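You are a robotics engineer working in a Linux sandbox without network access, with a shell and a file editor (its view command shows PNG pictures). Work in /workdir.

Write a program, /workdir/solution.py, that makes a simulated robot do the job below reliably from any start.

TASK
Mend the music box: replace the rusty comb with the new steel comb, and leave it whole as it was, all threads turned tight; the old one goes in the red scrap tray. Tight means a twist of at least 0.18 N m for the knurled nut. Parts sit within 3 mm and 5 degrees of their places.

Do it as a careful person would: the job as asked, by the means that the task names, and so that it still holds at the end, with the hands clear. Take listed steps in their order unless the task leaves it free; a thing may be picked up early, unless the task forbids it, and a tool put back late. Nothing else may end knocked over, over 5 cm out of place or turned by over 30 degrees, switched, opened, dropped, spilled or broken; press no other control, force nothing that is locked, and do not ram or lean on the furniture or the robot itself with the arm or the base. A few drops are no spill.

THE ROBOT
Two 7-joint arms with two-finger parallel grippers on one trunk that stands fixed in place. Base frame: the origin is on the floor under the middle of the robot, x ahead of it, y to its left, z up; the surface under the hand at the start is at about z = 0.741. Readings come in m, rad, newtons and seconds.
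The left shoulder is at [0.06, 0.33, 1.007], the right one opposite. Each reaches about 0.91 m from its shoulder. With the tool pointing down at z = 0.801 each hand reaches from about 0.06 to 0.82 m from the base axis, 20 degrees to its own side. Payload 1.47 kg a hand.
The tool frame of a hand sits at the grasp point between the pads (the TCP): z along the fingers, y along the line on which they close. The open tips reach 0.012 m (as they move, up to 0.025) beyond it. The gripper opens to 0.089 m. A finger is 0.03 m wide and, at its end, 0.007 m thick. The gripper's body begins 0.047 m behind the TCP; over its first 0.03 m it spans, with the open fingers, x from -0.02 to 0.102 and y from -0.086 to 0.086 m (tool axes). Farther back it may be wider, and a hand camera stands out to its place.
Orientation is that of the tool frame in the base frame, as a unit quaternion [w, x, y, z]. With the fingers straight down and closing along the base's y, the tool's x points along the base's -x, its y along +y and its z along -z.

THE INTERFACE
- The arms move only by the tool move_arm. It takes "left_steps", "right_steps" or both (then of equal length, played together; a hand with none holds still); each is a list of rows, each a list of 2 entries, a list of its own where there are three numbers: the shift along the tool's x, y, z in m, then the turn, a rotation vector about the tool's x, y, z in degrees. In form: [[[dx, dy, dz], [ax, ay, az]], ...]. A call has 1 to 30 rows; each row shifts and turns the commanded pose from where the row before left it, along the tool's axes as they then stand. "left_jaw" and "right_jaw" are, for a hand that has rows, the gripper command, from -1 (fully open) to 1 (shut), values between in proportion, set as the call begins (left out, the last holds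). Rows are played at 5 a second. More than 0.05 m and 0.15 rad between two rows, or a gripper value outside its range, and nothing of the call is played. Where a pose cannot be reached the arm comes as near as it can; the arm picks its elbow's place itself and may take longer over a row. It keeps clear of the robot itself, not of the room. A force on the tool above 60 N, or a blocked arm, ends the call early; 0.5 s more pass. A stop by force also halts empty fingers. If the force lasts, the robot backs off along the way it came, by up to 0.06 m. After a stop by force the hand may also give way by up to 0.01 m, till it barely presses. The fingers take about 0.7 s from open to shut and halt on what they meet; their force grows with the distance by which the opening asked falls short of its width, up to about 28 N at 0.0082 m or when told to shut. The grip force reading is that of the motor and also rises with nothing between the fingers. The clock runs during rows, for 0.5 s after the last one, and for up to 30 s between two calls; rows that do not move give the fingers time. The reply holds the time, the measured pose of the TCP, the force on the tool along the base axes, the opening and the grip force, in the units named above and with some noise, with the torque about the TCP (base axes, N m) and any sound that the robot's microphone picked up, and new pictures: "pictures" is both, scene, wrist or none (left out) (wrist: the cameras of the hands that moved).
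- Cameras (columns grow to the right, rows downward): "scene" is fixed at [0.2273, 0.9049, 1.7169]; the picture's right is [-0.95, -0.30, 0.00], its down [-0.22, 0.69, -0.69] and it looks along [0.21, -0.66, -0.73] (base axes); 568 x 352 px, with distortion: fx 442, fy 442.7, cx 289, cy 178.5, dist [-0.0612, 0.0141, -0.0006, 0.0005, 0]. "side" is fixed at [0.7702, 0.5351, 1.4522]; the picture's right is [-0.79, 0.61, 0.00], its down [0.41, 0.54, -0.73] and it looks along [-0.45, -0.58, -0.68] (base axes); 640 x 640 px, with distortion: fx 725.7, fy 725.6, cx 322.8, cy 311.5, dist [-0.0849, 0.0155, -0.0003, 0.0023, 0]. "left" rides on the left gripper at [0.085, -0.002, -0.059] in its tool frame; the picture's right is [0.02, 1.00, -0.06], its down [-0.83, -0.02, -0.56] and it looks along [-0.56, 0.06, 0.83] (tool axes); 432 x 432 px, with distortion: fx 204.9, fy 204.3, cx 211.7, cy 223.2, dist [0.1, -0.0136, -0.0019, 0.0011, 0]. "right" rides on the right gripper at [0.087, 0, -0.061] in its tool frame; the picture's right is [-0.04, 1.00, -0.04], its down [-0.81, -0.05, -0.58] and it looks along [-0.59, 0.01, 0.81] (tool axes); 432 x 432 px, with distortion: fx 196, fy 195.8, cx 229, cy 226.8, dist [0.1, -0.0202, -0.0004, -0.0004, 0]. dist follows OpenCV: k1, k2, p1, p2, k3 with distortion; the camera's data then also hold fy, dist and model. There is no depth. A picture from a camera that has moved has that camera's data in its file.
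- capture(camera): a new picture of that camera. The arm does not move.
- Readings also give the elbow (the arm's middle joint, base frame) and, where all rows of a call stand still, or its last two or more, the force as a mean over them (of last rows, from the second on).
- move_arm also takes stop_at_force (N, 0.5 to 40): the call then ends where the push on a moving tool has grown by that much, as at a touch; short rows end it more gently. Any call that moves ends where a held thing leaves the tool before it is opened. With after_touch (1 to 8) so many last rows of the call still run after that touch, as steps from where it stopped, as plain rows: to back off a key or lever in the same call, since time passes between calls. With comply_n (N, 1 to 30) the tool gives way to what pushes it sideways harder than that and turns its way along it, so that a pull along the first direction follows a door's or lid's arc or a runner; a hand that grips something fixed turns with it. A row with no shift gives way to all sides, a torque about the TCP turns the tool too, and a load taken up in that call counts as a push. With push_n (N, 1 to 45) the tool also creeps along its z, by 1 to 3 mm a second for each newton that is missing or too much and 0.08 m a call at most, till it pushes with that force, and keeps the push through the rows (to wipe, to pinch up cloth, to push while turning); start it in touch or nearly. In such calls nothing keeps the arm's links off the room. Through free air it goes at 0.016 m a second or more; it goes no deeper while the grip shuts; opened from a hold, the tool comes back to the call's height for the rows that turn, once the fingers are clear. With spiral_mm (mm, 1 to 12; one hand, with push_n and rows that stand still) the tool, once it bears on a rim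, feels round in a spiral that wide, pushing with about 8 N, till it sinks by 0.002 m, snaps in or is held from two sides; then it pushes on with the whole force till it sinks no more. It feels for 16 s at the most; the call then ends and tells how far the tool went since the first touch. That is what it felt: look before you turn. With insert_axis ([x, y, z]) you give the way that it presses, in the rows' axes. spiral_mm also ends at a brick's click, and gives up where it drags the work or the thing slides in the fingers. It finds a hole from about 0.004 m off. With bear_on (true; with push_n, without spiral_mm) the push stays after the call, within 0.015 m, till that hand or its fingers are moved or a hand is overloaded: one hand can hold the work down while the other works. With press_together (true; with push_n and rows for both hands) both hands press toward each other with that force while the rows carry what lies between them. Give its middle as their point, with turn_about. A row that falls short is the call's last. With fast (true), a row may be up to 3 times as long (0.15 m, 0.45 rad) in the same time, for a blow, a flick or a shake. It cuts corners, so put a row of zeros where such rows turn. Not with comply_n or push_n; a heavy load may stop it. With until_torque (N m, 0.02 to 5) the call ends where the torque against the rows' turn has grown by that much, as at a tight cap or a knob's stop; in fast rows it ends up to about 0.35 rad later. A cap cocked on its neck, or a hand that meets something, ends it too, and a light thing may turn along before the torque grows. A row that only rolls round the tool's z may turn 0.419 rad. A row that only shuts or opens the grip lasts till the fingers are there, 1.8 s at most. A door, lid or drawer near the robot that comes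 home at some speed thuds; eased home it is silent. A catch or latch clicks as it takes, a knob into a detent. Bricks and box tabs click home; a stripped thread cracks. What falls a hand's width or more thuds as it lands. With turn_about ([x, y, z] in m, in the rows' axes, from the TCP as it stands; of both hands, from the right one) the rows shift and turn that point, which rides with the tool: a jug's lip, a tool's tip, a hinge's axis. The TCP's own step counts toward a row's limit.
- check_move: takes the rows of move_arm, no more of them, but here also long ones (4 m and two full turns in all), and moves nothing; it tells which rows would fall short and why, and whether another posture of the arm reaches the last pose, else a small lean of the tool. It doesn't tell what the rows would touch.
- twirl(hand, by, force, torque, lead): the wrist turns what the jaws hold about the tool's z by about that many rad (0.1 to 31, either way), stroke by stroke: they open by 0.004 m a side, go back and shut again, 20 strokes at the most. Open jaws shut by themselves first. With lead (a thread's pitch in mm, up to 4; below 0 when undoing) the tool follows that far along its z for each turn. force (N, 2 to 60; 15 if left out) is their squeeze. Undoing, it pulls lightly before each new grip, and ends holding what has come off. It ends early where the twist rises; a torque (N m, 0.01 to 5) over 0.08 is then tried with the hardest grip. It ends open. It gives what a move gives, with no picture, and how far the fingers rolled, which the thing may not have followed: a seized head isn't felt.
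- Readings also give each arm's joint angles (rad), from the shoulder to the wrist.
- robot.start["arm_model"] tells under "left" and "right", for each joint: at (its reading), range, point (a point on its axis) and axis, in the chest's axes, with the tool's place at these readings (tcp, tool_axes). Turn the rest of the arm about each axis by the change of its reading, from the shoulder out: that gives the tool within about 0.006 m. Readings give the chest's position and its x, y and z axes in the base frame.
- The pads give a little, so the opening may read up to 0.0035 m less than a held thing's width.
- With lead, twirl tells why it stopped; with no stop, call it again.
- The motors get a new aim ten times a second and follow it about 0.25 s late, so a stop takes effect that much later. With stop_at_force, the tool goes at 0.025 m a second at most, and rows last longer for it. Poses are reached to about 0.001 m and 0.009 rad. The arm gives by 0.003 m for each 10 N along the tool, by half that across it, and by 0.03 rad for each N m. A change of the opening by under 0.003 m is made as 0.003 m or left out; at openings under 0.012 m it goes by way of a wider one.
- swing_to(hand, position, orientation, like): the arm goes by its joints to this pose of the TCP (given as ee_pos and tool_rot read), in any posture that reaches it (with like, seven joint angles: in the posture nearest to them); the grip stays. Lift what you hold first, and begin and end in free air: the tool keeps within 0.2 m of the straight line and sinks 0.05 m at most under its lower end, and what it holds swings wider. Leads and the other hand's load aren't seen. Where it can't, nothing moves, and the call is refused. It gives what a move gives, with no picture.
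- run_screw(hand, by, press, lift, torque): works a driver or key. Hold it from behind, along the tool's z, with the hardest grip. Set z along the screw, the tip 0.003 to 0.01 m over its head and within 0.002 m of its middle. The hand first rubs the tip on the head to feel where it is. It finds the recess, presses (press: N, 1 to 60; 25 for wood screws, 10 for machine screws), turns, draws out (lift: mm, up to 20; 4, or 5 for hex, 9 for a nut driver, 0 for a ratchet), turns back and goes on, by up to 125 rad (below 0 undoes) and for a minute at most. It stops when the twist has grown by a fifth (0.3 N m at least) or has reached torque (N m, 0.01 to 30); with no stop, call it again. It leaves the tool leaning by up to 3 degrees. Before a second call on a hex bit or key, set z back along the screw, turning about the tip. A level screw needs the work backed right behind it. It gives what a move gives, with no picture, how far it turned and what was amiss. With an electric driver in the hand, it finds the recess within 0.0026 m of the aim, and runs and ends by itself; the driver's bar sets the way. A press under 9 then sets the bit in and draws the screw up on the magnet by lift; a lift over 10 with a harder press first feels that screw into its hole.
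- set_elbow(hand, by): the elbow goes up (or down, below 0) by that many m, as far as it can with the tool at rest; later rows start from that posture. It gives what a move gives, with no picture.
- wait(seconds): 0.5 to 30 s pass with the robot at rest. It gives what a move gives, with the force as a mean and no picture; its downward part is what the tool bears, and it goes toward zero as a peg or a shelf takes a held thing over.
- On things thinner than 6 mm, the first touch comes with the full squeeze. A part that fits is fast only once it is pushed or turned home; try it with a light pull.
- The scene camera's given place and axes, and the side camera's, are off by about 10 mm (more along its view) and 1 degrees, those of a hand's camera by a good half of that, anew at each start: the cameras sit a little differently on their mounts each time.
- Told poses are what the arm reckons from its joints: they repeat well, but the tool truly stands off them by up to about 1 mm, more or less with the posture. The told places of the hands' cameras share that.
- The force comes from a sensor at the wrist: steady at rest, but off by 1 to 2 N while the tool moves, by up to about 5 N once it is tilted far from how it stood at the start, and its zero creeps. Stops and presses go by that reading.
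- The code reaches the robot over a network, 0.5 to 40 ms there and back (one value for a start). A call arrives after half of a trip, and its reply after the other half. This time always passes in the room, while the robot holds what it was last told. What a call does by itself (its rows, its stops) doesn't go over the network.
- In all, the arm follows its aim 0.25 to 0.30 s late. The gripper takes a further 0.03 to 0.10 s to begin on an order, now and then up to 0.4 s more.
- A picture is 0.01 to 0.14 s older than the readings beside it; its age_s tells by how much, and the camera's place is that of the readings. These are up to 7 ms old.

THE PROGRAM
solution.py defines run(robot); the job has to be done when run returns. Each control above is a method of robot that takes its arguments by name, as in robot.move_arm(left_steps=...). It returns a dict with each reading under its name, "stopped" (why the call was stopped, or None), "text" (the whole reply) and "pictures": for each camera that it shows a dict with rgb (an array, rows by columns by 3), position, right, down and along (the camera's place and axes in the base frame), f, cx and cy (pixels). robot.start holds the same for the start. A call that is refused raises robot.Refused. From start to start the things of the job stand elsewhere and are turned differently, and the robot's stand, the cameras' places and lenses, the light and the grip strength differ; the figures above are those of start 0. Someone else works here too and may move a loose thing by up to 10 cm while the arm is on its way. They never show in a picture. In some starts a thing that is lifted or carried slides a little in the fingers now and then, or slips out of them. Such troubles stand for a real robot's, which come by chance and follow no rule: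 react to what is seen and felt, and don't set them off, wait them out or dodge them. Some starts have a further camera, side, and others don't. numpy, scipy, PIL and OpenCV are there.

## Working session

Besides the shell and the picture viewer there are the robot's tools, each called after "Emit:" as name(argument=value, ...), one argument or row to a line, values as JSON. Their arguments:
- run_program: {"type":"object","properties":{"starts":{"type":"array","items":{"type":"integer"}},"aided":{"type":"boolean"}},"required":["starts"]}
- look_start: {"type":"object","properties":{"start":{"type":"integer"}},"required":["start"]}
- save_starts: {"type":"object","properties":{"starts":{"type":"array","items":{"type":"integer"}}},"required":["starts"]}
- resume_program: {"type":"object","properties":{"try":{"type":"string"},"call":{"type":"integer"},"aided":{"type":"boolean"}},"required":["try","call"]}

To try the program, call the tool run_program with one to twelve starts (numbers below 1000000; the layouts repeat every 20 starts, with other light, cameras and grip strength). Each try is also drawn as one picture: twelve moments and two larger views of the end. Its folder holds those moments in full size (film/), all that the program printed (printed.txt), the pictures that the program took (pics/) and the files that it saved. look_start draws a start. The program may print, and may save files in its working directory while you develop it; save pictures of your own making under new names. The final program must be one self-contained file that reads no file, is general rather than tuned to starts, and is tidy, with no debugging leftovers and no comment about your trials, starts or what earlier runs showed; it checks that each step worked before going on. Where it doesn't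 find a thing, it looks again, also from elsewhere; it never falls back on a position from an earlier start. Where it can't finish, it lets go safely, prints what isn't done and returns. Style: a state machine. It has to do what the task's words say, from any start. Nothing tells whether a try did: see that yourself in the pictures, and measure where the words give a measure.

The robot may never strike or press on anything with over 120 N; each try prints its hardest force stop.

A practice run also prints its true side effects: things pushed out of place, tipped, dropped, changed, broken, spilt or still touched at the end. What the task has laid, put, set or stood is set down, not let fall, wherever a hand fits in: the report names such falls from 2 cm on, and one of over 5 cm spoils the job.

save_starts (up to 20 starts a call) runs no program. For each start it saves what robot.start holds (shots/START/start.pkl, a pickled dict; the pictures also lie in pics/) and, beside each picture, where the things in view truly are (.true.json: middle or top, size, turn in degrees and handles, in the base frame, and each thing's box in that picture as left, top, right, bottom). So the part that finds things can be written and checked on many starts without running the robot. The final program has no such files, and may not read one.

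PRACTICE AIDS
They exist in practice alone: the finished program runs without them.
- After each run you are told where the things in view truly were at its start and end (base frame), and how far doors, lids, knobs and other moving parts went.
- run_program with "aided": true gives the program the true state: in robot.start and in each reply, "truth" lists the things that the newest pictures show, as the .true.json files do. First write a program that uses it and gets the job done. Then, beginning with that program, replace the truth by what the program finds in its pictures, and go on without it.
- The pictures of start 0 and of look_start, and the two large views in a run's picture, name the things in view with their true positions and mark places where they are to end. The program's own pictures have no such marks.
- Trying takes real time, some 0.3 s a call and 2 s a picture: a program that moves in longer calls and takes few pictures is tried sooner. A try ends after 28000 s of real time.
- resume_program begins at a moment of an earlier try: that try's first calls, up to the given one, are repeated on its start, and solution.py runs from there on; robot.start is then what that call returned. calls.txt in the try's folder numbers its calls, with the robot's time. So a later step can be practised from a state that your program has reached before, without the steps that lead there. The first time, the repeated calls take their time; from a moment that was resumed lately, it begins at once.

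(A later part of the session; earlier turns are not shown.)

```bash
cd /workdir && ls && wc -l src/*.py
```

```text
__pycache__
an12.py
ba0.py
build.py
cal.pkl
cal2.pkl
cases.pkl
cases.py
dev0.py
dev_solution.py
devwrap.py
drop_data.py
drop_route.py
drop_test.py
ed.py
geo0.py
geo1.py
insp.pkl
insp.py
jam_test.py
jl.py
lv.py
mock.py
mont.py
pics
prog.py
pv.py
runs
shots
slides.py
slips.py
sm.py
sm2.py
solution.py
src
src_v1b
start0
sv.pkl
sv_data.py
t1.py
t10.py
t11.py
t12.py
t13.py
t14.py
t15.py
t16.py
t17.py
t18.py
t19.py
t2.py
t20.py
t21.py
t22.py
t23.py
t24.py
t25.py
t26.pkl
t26.py
t27.py
t28.py
t29.py
t3.py
t30.py
t3b.py
t4.py
t5.py
t6.py
t7.py
t8.py
t9.py
t_common.py
tl.py
tw.py
v
v1_prog.py
v2_prog.py
v3_prog.py
vis0.py
vw.py
   180 src/a_geom.py
   328 src/b_vision.py
   183 src/b_vision2.py
   191 src/c_arm.py
   252 src/d_world.py
   987 src/e_job.py
  2121 total
```

```bash
cd /workdir && cat src/e_job.py | sed -n 1,520p
```

```text
# ---------------------------------------------------------------- the workshop

class Workshop:
    """What is known of the bench, and the moves that keep clear of it."""

    ROUND_TRIP = ((20, 0.19, 0.02), (90, 0.2, 0), (90, 0.145, 0.02), (150, 0.16, 0.03), (210, 0.2, 0.02),
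                  (270, 0.18, 0.01))

    def __init__(self, robot):
        self.arms = [Arm(robot, "left"), Arm(robot, "right")]
        self.box = self.scale = self.tray = self.bench = None
        self.parts = []
        self.arm = self.witness = self.arms[0]
        self.held = self.grip = self.span = None
        self.setbacks = 0

    @property
    def table(self):
        return self.box.p[2]

    @property
    def held_pose(self):
        return self.arm.tool @ self.grip.inverse()

    def other(self, arm):
        return self.arms[arm is self.arms[0]]

    def place_box(self, box):
        self.box = box
        for part in self.parts:
            if part.on_studs:
                part.pose = box @ part.seat

    def solids(self, without=None):
        parts = [(part.pose, part.solid) for part in self.parts
                 if part.pose is not None and part not in (without, self.held)]
        return [(self.box, BOX_SOLID * self.scale), (self.tray.pose, self.tray.solid)] + parts

    def obstacles(self, without=None):
        return np.concatenate([pose(skin(solid)) for pose, solid in self.solids(without)] + [self.bench.leaflet])

    def sunk(self, points, without, depth=0.004):
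        """Which points lie that deep in the table or in a thing."""
        inside = points[..., 2] < self.table - depth / 2
        for pose, solid in self.solids(without):
            core = grown(solid[np.ptp(solid, axis=1).min(1) > 2 * depth], -depth)
            if len(core):
                inside |= gap(pose, core, points) == 0
        return inside

    def load(self, view):
        """The held part, as a solid that hides things in a view."""
        return [(view.tool @ self.grip.inverse(), grown(self.held.solid, 0.004))] if self.held else []

    def clearance(self, pose, solid, points):
        """How far a solid stays from the points; nothing if it dips into the table."""
        if pose(corners(solid))[..., 2].min() < self.table - 0.0015:
            return 0.0
        near = points[norm(points[:, :2] - pose.p[:2]) < (0.15 if pose.R[2, 2] ** 2 > 0.95 else 0.33)]
        return gap(pose, solid, near).min(initial=1.0)

    def lowest(self, aim, outer, points, margin):
        """The lowest height for the tool at which its blocks, given by their corners, stay clear."""
        level = Pose.level([aim[0], aim[1], 0], aim[3])
        outer = level.inside(tool_pose(np.r_[aim[:2], 0, aim[3:]])(outer))
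        low, high = outer.min(1) - margin, outer.max(1) + margin
        points = level.inside(points[norm(points[:, :2] - aim[:2]) < np.abs(outer[..., :2]).max() * 1.5 + margin])
        under = ((points[:, None, :2] > low[:, :2]) & (points[:, None, :2] < high[:, :2])).all(-1)
        return (np.where(under, points[:, None, 2], 0).max(0, initial=self.table) - low[:, 2]).max()

    def floor(self, aims, opening=None):
        """The lowest safe height of the tool at each aim."""
        outer, margin = corners(hand_solid(max(self.arm.opening, opening or 0))), 0.02
        if self.held:
            outer, margin = np.r_[outer, self.grip.inside(corners(self.held.solid))], 0.012
        points = self.obstacles()
        return np.array([self.lowest(aim, outer, points, margin) for aim in aims])

    def way(self, aims, opening=None):
        """A path through the aims that rises over what is in the way; with a part it keeps low."""
        legs = []
        for start, goal in zip([self.arm.aim, *aims], aims):
            change = goal - start
            leg = np.linspace(start, goal, int(max(norm(change[:2]) / 0.012, np.abs(change[3:]).sum() / 0.1)) + 2)
            height = np.maximum(leg[:, 2].min() if self.held else leg[:, 2],
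                                maximum_filter1d(self.floor(leg, opening), 3))
            leg[:, 2] = np.minimum(np.maximum.accumulate(height), np.maximum.accumulate(height[::-1])[::-1])
            legs.append(leg)
        return np.concatenate(legs)

    def travel(self, *aims, opening=None):
        path = self.way(aims, opening)
        if path[0, 2] > self.arm.aim[2] + 0.004:
            self.arm.follow(path[:1], step=0.012)
        self.arm.glide([*path[1:], aims[-1]], 0.012 if self.held else 0.02, opening)

    def withdraw(self, arm):
        """Takes an empty hand back along its fingers and up, out of the work."""
        back = drawn_back(arm.aim, 0.05)
        with suppress(Setback):
            arm.glide([back, raised(back, max(self.table + 0.16 - back[2], 0))], 0.01)

    def rest(self, arm):
        goal = arm.upright([0.3, 0.42 * arm.sign, self.table + 0.3], 0.9 * arm.sign)
        if norm(arm.aim[:3] - goal[:3]) > 0.02:
            working, held = self.arm, self.held
            self.arm, self.held = arm, None
            try:
                self.withdraw(arm)
                self.travel(goal)
                arm.unwind()
            finally:
                self.arm, self.held = working, held

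    def use(self, arm):
        """Makes an arm the working one, with its camera calibrated and the other out of the way."""
        self.rest(self.other(arm))
        if arm.wound:
            self.rest(arm)
        self.arm = arm
        if not arm.calibrated:
            self.measure_box()

    def nearest_arm(self, point):
        return min(self.arms, key=lambda arm: norm((point - arm.shoulder)[:2]) - 0.12 * (arm is self.arm))

    def look_down(self, point, height, yaw=None, ahead=0.05):
        """A view from above a point; ahead puts the tool beyond it, and so the camera over it."""
        arm = self.arm
        yaw = arm.upright(point, arm.aim[3] if yaw is None else yaw)[3]
        goal = arm.upright(point + UP * height + ahead * heading(yaw), yaw)
        for _ in range(20):
            lifted = raised(goal, max(self.floor([goal], 0.089)[0] - goal[2], 0))
            if arm.reaches(lifted):
                break
            outward = goal[:3] - arm.shoulder
            step = unit(outward * [1, 1, 0]) * (0.015 if norm(outward[:2]) < 0.4 else -0.015)
            goal = arm.upright(goal[:3] + step, yaw)
        self.travel(lifted, opening=None if self.held else 0.089)
        return arm.look()

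    def spot_box(self, attempt, first):
        """Finds the box roughly, from high up; gives the view, or None."""
        middle = self.box((BOX_MIDDLE * self.scale, 0, 0))
        view = self.look_down(middle, 0.26 + 0.02 * attempt, self.box.yaw + self.arm.sign * (0.4 + 0.8 * attempt), 0)
        box, scale, score = find_box([view], middle, 0.28)
        if score < 0.45:
            return None
        if np.cos(box.yaw - self.box.yaw) < 0:
            box = half_turned(box, scale)
        if first:
            self.scale = scale
        self.place_box(box @ Pose((BOX_MIDDLE * (scale - self.scale), 0, 0)))
        return view

    def measure_box(self, first=False, moved=False):
        """Measures the box from all round and gives the views; an uncalibrated camera is calibrated on it."""
        arm, known = self.arm, self.box
        for attempt in range(5):
            if (first or moved or attempt) and not self.spot_box(attempt, first):
                continue
            order = 1 if arm.twist(arm.aim) < np.pi else -1
            views = [self.look_down(self.box.p, height, self.box.yaw + arm.sign * np.radians(angle), ahead)
                     for angle, height, ahead in self.ROUND_TRIP[::order]][::order]
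            for box in (self.box, half_turned(self.box, self.scale))[:1 + first]:
                box, scale, edges, bores = calibrate(views, box, self.scale, first, not arm.calibrated, self.load)
                unmoved = not first and box.near(known, 0.002, 0.025)
                if edges > (0.25 if unmoved else 0.55) and (bores > 0.6 or not first):
                    self.scale, self.witness, arm.calibrated = scale, arm, True
                    self.place_box(box)
                    return views
        raise GiveUp("the music box can't be made out")

    def check_box(self):
        """Looks whether the box still stands as it did; in doubt it is measured again."""
        aim, opening, known, view = self.arm.aim, self.arm.opening, self.box, self.arm.look()
        fit = Fit([view], plate_shape(self.scale), known, [0.005, 0.005, 0, 0, 0, 0.03], (0.005, 0.002),
                  box_cover(known, self.scale) + self.load(view))
        along, across = np.abs((fit.pose.p - known.p) @ view.tool.R[:, :2])
        if fit.edges < 0.45 or along > 0.0035 or across > 0.002 or abs(wrap(fit.pose.yaw - known.yaw)) > 0.018:
            self.measure_box(moved=fit.edges < 0.45)
            if not self.box.near(known, 0.001, 0.008):
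                raise Setback("the box has been moved")
            self.travel(aim, opening=None if self.held else opening)

    def touch(self, point, yaw):
        """Feels with shut fingers for a level face at about a point; gives how much higher it is."""
        arm = self.arm
        aim = arm.upright(point + UP * FINGER_TIP, yaw)
        self.travel(raised(aim, 0.045), opening=0.012)
        self.check_box()
        if not arm.feel(raised(aim, 0.012), 4, 0.004):
            arm.feel(raised(aim, -0.03), 3, 0.001)
        arm.pause(2)
        rise = arm.tool.p[2] - aim[2]
        arm.glide([raised(aim, 0.05)], 0.01)
        return rise

    def measure_tray(self):
        for attempt in range(6):
            height = (0.08 if self.held else 0.16) + 0.03 * attempt
            view = self.look_down(self.tray.pose.p, height, self.arm.sign * 0.8 * attempt, 0.03)
            solids = [(self.box, BOX_SOLID * self.scale)] + self.load(view)
            tray, score = find_tray([view], self.tray.pose.p * [1, 1, 0] + UP * self.table, 0.25, solids)
            if score < 0.4:
                continue
            moved = norm(tray.pose.p - self.tray.pose.p) > 0.035
            self.tray = tray
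            if tray.refit([view], solids) > 0.55 and not moved:
                return view
        raise GiveUp("the scrap tray can't be made out")

    # ---- finding a part

    def spot_steel_comb(self, views):
        grid = level_grid(np.array([0.48, 0, self.table + 0.006]), (0.28, 0.6), 0.002)
        outline = scaled(rectangle(-0.025, 0.025, -0.055, 0.055, 0), self.scale)
        solids = [(pose, grown(solid, 0.005)) for pose, solid in self.solids()]
        best = search(views, [outline], grid, np.radians(np.arange(-90, 90, 4)), greyness, solids,
                      self.bench.at(self.bench.inset, grid) > 0.02)
        return peaks(best, grid, 1, 0.05)[0][1].shifted(-UP * 0.006)

    def spot_level(self, part, view, centre):
        """The best fit of a part that lies level on the table round a centre, or None."""
        shape, solids = part.shape, self.solids(part)
        outline = np.concatenate([shape.outline] + [circle(*hole, shape.bore, 12) for hole in shape.holes])
        yaws = [0] if part.round else part.pose.yaw + np.radians(np.arange(-90, 90, 3))
        grid = level_grid(centre + UP * part.height, 0.19, 0.0012)
        free = np.all([gap(pose, solid, grid) > 0.004 for pose, solid in solids[2:]], 0)
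        best = search([view], [outline[outline[:, 0] < part.width]], grid, yaws, None, solids, free)
        fits = [Fit([view], shape, pose @ Pose.level(-UP * part.height, flip), part.slack(0.003, 0.001),
                    (0.003, 0.0015), solids)
                for _, pose, _ in peaks(best, grid, 5, 0.02) for flip in (0, np.pi)[:1 + part.toothed]]
        fits = [fit for fit in fits if part.borne_out(fit) and part.looks_right(view, fit.pose)]
        return max(fits, key=lambda fit: fit.edges + 0.5 * fit.holes, default=None)

    def hunt(self, part, changes, centre, half):
        """The part's pose, whatever it is, as the changes show it round the centre; none floats in the air."""
        def sunk(points):
            return self.sunk(points, part)

        hints = [pose.shifted(UP * by) for pose in (part.pose, self.box @ part.seat)
                 for by in np.arange(-0.05, 0.04, 0.002)]
        hints = [hint for hint in hints if norm((hint.p - centre)[:2]) < half]
        hunt = Hunt(part.body, changes, changed_places(changes, centre, half, sunk), hints, sunk)
        points = part.points(hunt.pose)
        drop = min(points[:, 2].min() - self.table, *(gap(*thing, points).min() for thing in self.solids(part)))
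        if drop > 0.006 or part.round and sunk(hunt.pose([part.body.middle])).any():
            hunt.cover = hunt.edges = 0
        if hunt.pose.tilt > np.pi / 2 and not (part.round or part.toothed):
            hunt.pose = hunt.pose @ Pose(UP * part.height, turn([0, np.pi, 0]))
        return hunt

    def oddities(self, view, part):
        """What a view shows on the table besides the known things."""
        solids = self.solids(part)
        change = Change(view, self.table, solids, bench=self.bench)
        for pose, solid in solids:
            change.ignore(pose, solid)
        return change

    def inspect(self, part, point, changes=()):
        """Looks closely at a place from three sides; gives True if the part is there, lying any way."""
        arm = self.arm
        centre = point * [1, 1, 0] + UP * self.table
        aim = np.r_[centre, 0, 0, 0]
        twists = sorted((1.2, np.pi, 2 * np.pi - 1.2), reverse=bool(arm.twist(arm.aim) > np.pi))
        views = [self.look_down(point, 0.1, arm.twisted(aim, twist)[3], 0.015) for twist in twists]
        close = [self.oddities(view, part) for view in views]
        hunt = self.hunt(part, [*close, *close, *changes], centre, 0.07)
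        if not part.shows_in(hunt, views, 0.9 if self.setbacks < 6 else 0.5):
            return False
        sinking = part.points(hunt.pose)[:, 2].min() - self.table
        part.pose, part.sure = hunt.pose.shifted(-UP * sinking * (sinking < 0.003)), True
        return True

    def spot_on_stud(self, part, views):
        """The best fit of a nut that sits on its stud, or None."""
        fits = [Fit(views, part.shape, (self.box @ part.seat).shifted(UP * rise), part.slack(0.0005, 0.002),
                    (0.003, 0.0015), self.solids(part)) for rise in (0, 0.005)]
        fits = [fit for fit in fits if part.borne_out(fit)]
        return max(fits, key=lambda fit: fit.edges, default=None)


# ---------------------------------------------------------------- the plans

ASIDE, TRAY, STUDS = "aside", "into the tray", "onto the studs"


class Planner(Workshop):
    """Chooses grips, places and routes for the step at hand."""

    def __init__(self, robot):
        super().__init__(robot)
        self.steps = []

    @property
    def part(self):
        return self.steps[0][0]

    @property
    def place(self):
        return self.steps[0][1]

    def choose_grip(self, pose):
        """The best arm, grip and opening to take the part from a pose, or None."""
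        part, best = self.part, (np.inf, None)
        points = self.obstacles(part)
        for grip, spare in product(part.grips, (0.014, 0.007)):
            tool = pose @ grip.pose
            cost = grip.cost + 0.1 * (spare < 0.01) + 5 * (np.pi - tool.tilt) ** 2
            if cost > best[0] or np.pi - tool.tilt > 0.85:
                continue
            room = self.clearance(tool, hand_solid(grip.width + spare), points)
            for arm in self.arms if room > 0.001 else ():
                aim = arm.aim_at(tool)
                if not arm.reaches(aim):
                    continue
                total = cost + 60 * max(0.008 - room, 0) + 0.3 * (arm is not self.arm)
                total += 0.03 * abs(arm.twist(aim) - 2.2) + 3 * max(-0.1 - arm.sign * aim[1], 0)
                if self.place != ASIDE and grip.upright:
                    goal = self.final_pose(arm, grip.pose)
                    total += 1.5 if goal is None else 0.02 * abs(arm.aim_at(goal @ grip.pose)[3] - aim[3])
                if total < best[0]:
                    best = (total, (arm, grip, grip.width + spare))
        return best[1]

    def hover(self, aim, opening):
        """The aim from which the fingers go straight to a grip."""
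        aims = np.array([drawn_back(aim, back) for back in np.arange(0.045, 0.13, 0.005)])
        return next(iter(aims[aims[:, 2] > self.floor(aims, opening) - 0.008]), aims[-1])

    def final_pose(self, arm, grip):
        """Where the part ends this step if it is held so, or None if the arm can't get it there."""
        part = self.part
        if self.place == TRAY:
            poses = [self.tray.pose @ Pose.level(UP * TRAY_FLOOR, flip) @ Pose((0.006 - part.body.middle[0], 0, 0))
                     for flip in (0, np.pi)]
        elif norm(grip.p[:2]) > 0.004 or grip.R[2, 2] > -0.998:
            return None
        elif part.round:
            yaws = self.box.yaw + arm.sign * np.pi / 2 - grip.yaw + np.array([0, 0.5, -0.5])
            poses = [Pose.level(self.box(part.seat.p), yaw) for yaw in yaws]
        else:
            poses = [self.box @ part.seat]
        return next((pose for pose in poses if arm.reaches(arm.aim_at(pose @ grip))), None)

    def parking_spots(self):
        """The bare places for the held part; first those nearby, and surely well within the table's edges."""
        arm, bench, known = self.arm, self.bench, self.obstacles()[::20]
        size = norm(self.held.solid[..., :2]).max()
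        fit = (bench.room > size + 0.015) & (bench.inset > size + 0.035) & (arm.sign * bench.grid[..., 1] > -0.2)
        spots = bench.grid[::3, ::3][fit[::3, ::3]] * [1, 1, 0] + UP * self.table
        front = (known[:, 0] + 0.2 * np.abs(known[:, 1] - spots[:, 1:2])).min(1)
        costs = norm(spots - self.held_pose.p) + np.maximum(-arm.sign * spots[:, 1], 0)
        costs += 1.5 * np.maximum(0.16 - bench.at(bench.inset, spots), 0) + 2 * np.maximum(front - spots[:, 0], 0)
        costs += 1.5 * np.maximum(self.box.inside(spots)[:, 0] - 0.08, 0)
        costs += 3 * np.maximum(0.24 - norm(spots - self.box.p), 0) * (self.place == ASIDE)
        return spots[np.argsort(costs)]

    def parking_pose(self):
        """A free place for the held part, from which it can be taken straight to its end.

        A part that is held aslant keeps some of its tilt, and rights itself when it is let go.
        """
        part, arm, bench, points = self.held, self.arm, self.bench, self.obstacles()
        tilt = Pose(R=turn(unit(np.cross(UP, self.grip.R[:, 2])) * max(np.pi - self.grip.tilt - 0.48, 0)))
        tilt = tilt.shifted(-UP * tilt(corners(part.solid))[..., 2].min())
        plain = [grip.pose for grip in part.grips if grip.cost == 0]
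        hand, fallback = hand_solid(part.width + 0.016), None
        for spot in self.parking_spots():
            if norm((points - spot)[:, :2]).min() < 0.045:
                continue
            poses = [Pose.level(spot, self.held_pose.yaw + by) @ tilt for by in np.radians(range(0, 360, 15))]
            for pose in sorted(poses, key=lambda pose: norm(arm.aim_at(pose @ self.grip)[3:] - arm.aim[3:])):
                aim = arm.aim_at(pose @ self.grip)
                under_hand = np.linspace(aim, drawn_back(aim, 0.3), 8)
                if (not arm.reaches(aim, 0.2) or bench.at(bench.room, under_hand).min() < 0.02
                        or self.clearance(pose, part.solid, points) < 0.035
                        or self.clearance(pose @ self.grip, hand, points) < 0.015):
                    continue
                fallback = fallback or pose
                if self.place == ASIDE or any(
                        other.reaches(other.aim_at(pose @ grip)) and self.final_pose(other, grip)
                        and self.clearance(pose @ grip, hand, points) > 0.01
                        for other in self.arms for grip in plain):
                    return pose
        if fallback is None:
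            raise GiveUp(f"there is no room for the {part.name}")
        return fallback

    def low_route(self, goal):
        """The aims by which the held part gets to a goal with the least of its way high up."""
        arm, bench = self.arm, self.bench
        low = self.table + self.grip.p[2] + 0.015
        chains = [[arm.aim], [goal]]
        for side in (1, -1):
            corner, end = (self.box(np.array([x, side * 0.21, 0]) * self.scale) for x in (0.17, 0))
            chains += [chain for chain in ([end], [corner, end], [end, corner])
                       if bench.at(bench.inset, chain).min() > 0.07]
        routes = [[np.r_[spot[:2], low, end[3:]] for spot in chain] for chain in chains for end in (arm.aim, goal)]
        routes = [[goal]] + [route + [goal] for route in routes if all(arm.reaches(aim) for aim in route)]
        return min(routes, key=lambda route: (self.way(route)[:, 2] - low + 0.01).sum())

    def meeting(self, taker):
        """Where the working hand offers its part so that the other can take it from above, and that grip."""
        part, giver, points = self.held, self.arm, self.obstacles()
        fingers, outer = self.grip(skin(hand_solid(giver.opening + 0.01), 0.004)), corners(hand_solid(0.06))
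        grips = [grip for grip in part.grips if grip.pose.tilt > 3
                 and gap(grip.pose, hand_solid(grip.width + 0.007), fingers).min() > 0.003]

        def possible(arm, aim):
            return (arm.reaches(aim) and arm.reaches(drawn_back(aim, 0.1)) and norm(aim[4:]) < 1.7
                    and self.lowest(aim, outer, points, 0.015) < aim[2])

        for skew in product((0, 0.5, -0.5), (0,), (0, 0.5, -0.5)):
            best = (np.inf, None)
            for grip, roll, x in product(grips, np.radians(range(0, 360, 30)) + self.setbacks, (0.44, 0.5)):
                if grip.cost > best[0]:
                    break
                apart = (self.grip.R[:, 2] - grip.pose.R[:, 2]) * giver.sign
                across = Rotation.align_vectors([[0, -1, 0]], [apart])[0].as_matrix()
                pose = Pose([x, 0, self.table + 0.18], turn(skew) @ turn([0, roll, 0]) @ across)
                aims = [(arm, arm.aim_at(pose @ hold)) for arm, hold in ((giver, self.grip), (taker, grip.pose))]
                cost = grip.cost + 2 * x + sum(0.05 * (arm.twist(aim) - np.pi) ** 2 + 0.3 * norm(aim[4:])
                                               for arm, aim in aims)
                if cost < best[0] and all(possible(*pair) for pair in aims):
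                    best = (cost, (pose, grip))
            if best[1]:
                return best[1]
        raise GiveUp(f"the {part.name} can't be turned over")

    def pusher(self, yaw, length):
        """The aim from which shut fingers push the part so far along a heading, or None if they find no room."""
        part, arm = self.part, self.arm
        points, outer = self.obstacles(part), corners(hand_solid(0))
        line = Pose.level(part.middle * [1, 1, 0], yaw)
        own = line.inside(part.points())
        for offset, quarter in product((0, 0.004, -0.004, 0.008, -0.008, 0.012, -0.012), (1, 3, 0, 2)):
            wide, thick = (0.015, 0.008) if quarter % 2 else (0.008, 0.015)
            ahead = own[np.abs(own[:, 1] - offset) < wide]
            tail = ahead[ahead[:, 0] < ahead[:, 0].min(initial=0) + 0.008]
            if not len(tail):
                continue
            start = line((tail[:, 0].min() - thick - 0.004, offset, part.middle[2] + FINGER_TIP))
            aim = arm.aim_at(Pose.level(start, yaw + quarter * np.pi / 2) @ Pose(R=DOWN))
            if not arm.reaches(aim):
                continue
            path = np.linspace(aim, aim + np.r_[heading(yaw) * length, 0, 0, 0], int(length / 0.016) + 2)
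            aim[2] = max(self.lowest(stage, outer, points, 0.002) for stage in path)
            if aim[2] - FINGER_TIP < tail[:, 2].max() - 0.004:
                return aim
        return None

    def push_plan(self):
        """The shortest push after which the part can be gripped: where the fingers start and end."""
        part = self.part
        own = part.points()
        wedged = self.sunk(own, part, 0.002).sum() + 3
        yaws = (self.box if part.round else part.pose).yaw + np.radians(range(0, 360, 45))
        for length in np.arange(0.03, 0.18, 0.01):
            yaws = [yaw for yaw in yaws if self.sunk(own + heading(yaw) * length, part, 0.002).sum() <= wedged]
            for yaw in yaws:
                free = self.choose_grip(part.pose.shifted(heading(yaw) * (length - 0.02)))
                aim = self.pusher(yaw, length) if free else None
                if aim is not None:
                    return aim, aim + np.r_[heading(yaw) * length, 0, 0, 0]
        raise GiveUp(f"the {part.name} can't be reached")


# ---------------------------------------------------------------- the job

TORQUE, LEAD = 0.24, 1.1
THREAD = 0.008


class Job(Planner):
    """The state machine. Each state is a method that gives the name of the next one."""

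    def __init__(self, robot):
        super().__init__(robot)
        self.fitter = self.overview = self.reference = self.origin = None
        self.choice = self.opening = self.goal = None
        self.regrip = False

    def run(self, state="survey"):
        while state != "done":
            try:
                state = getattr(self, state)()
            except (Setback, self.arm.robot.Refused) as setback:
                print(f"{state}: {setback}")
                self.setbacks += 1
                state = "recover" if self.setbacks < 15 else "give_up" if self.setbacks < 18 else "done"
            except GiveUp as reason:
                print(reason)
                self.setbacks = 15
                state = "give_up"

    # ---- finding the things

    def survey(self):
        for x, y, z in ((0.38, 0.2, 1.1), (0.46, 0.17, 1.15), (0.32, 0.26, 1.15)):
            for arm in self.arms:
                arm.follow([arm.upright([x, y * arm.sign, z], 0)], opening=0.089)
            views = [arm.look() for arm in self.arms]
            centre = np.array([0.45, 0, TABLE_GUESS])
            self.box, self.scale, box_score = find_box(views, centre, (0.3, 0.5))
            self.tray, tray_score = find_tray(views, centre, (0.3, 0.6), [(self.box, BOX_SOLID * self.scale)])
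            if box_score > 0.45 and tray_score > 0.42:
                self.tray.refit(views)
                self.bench = Bench(views, self.table, self.solids())
                self.overview = views
                return "calibrate"
        raise GiveUp("the music box or the scrap tray isn't in sight")

    def calibrate(self):
        self.arm = self.fitter = self.nearest_arm(self.box.p)
        self.rest(self.other(self.arm))
```

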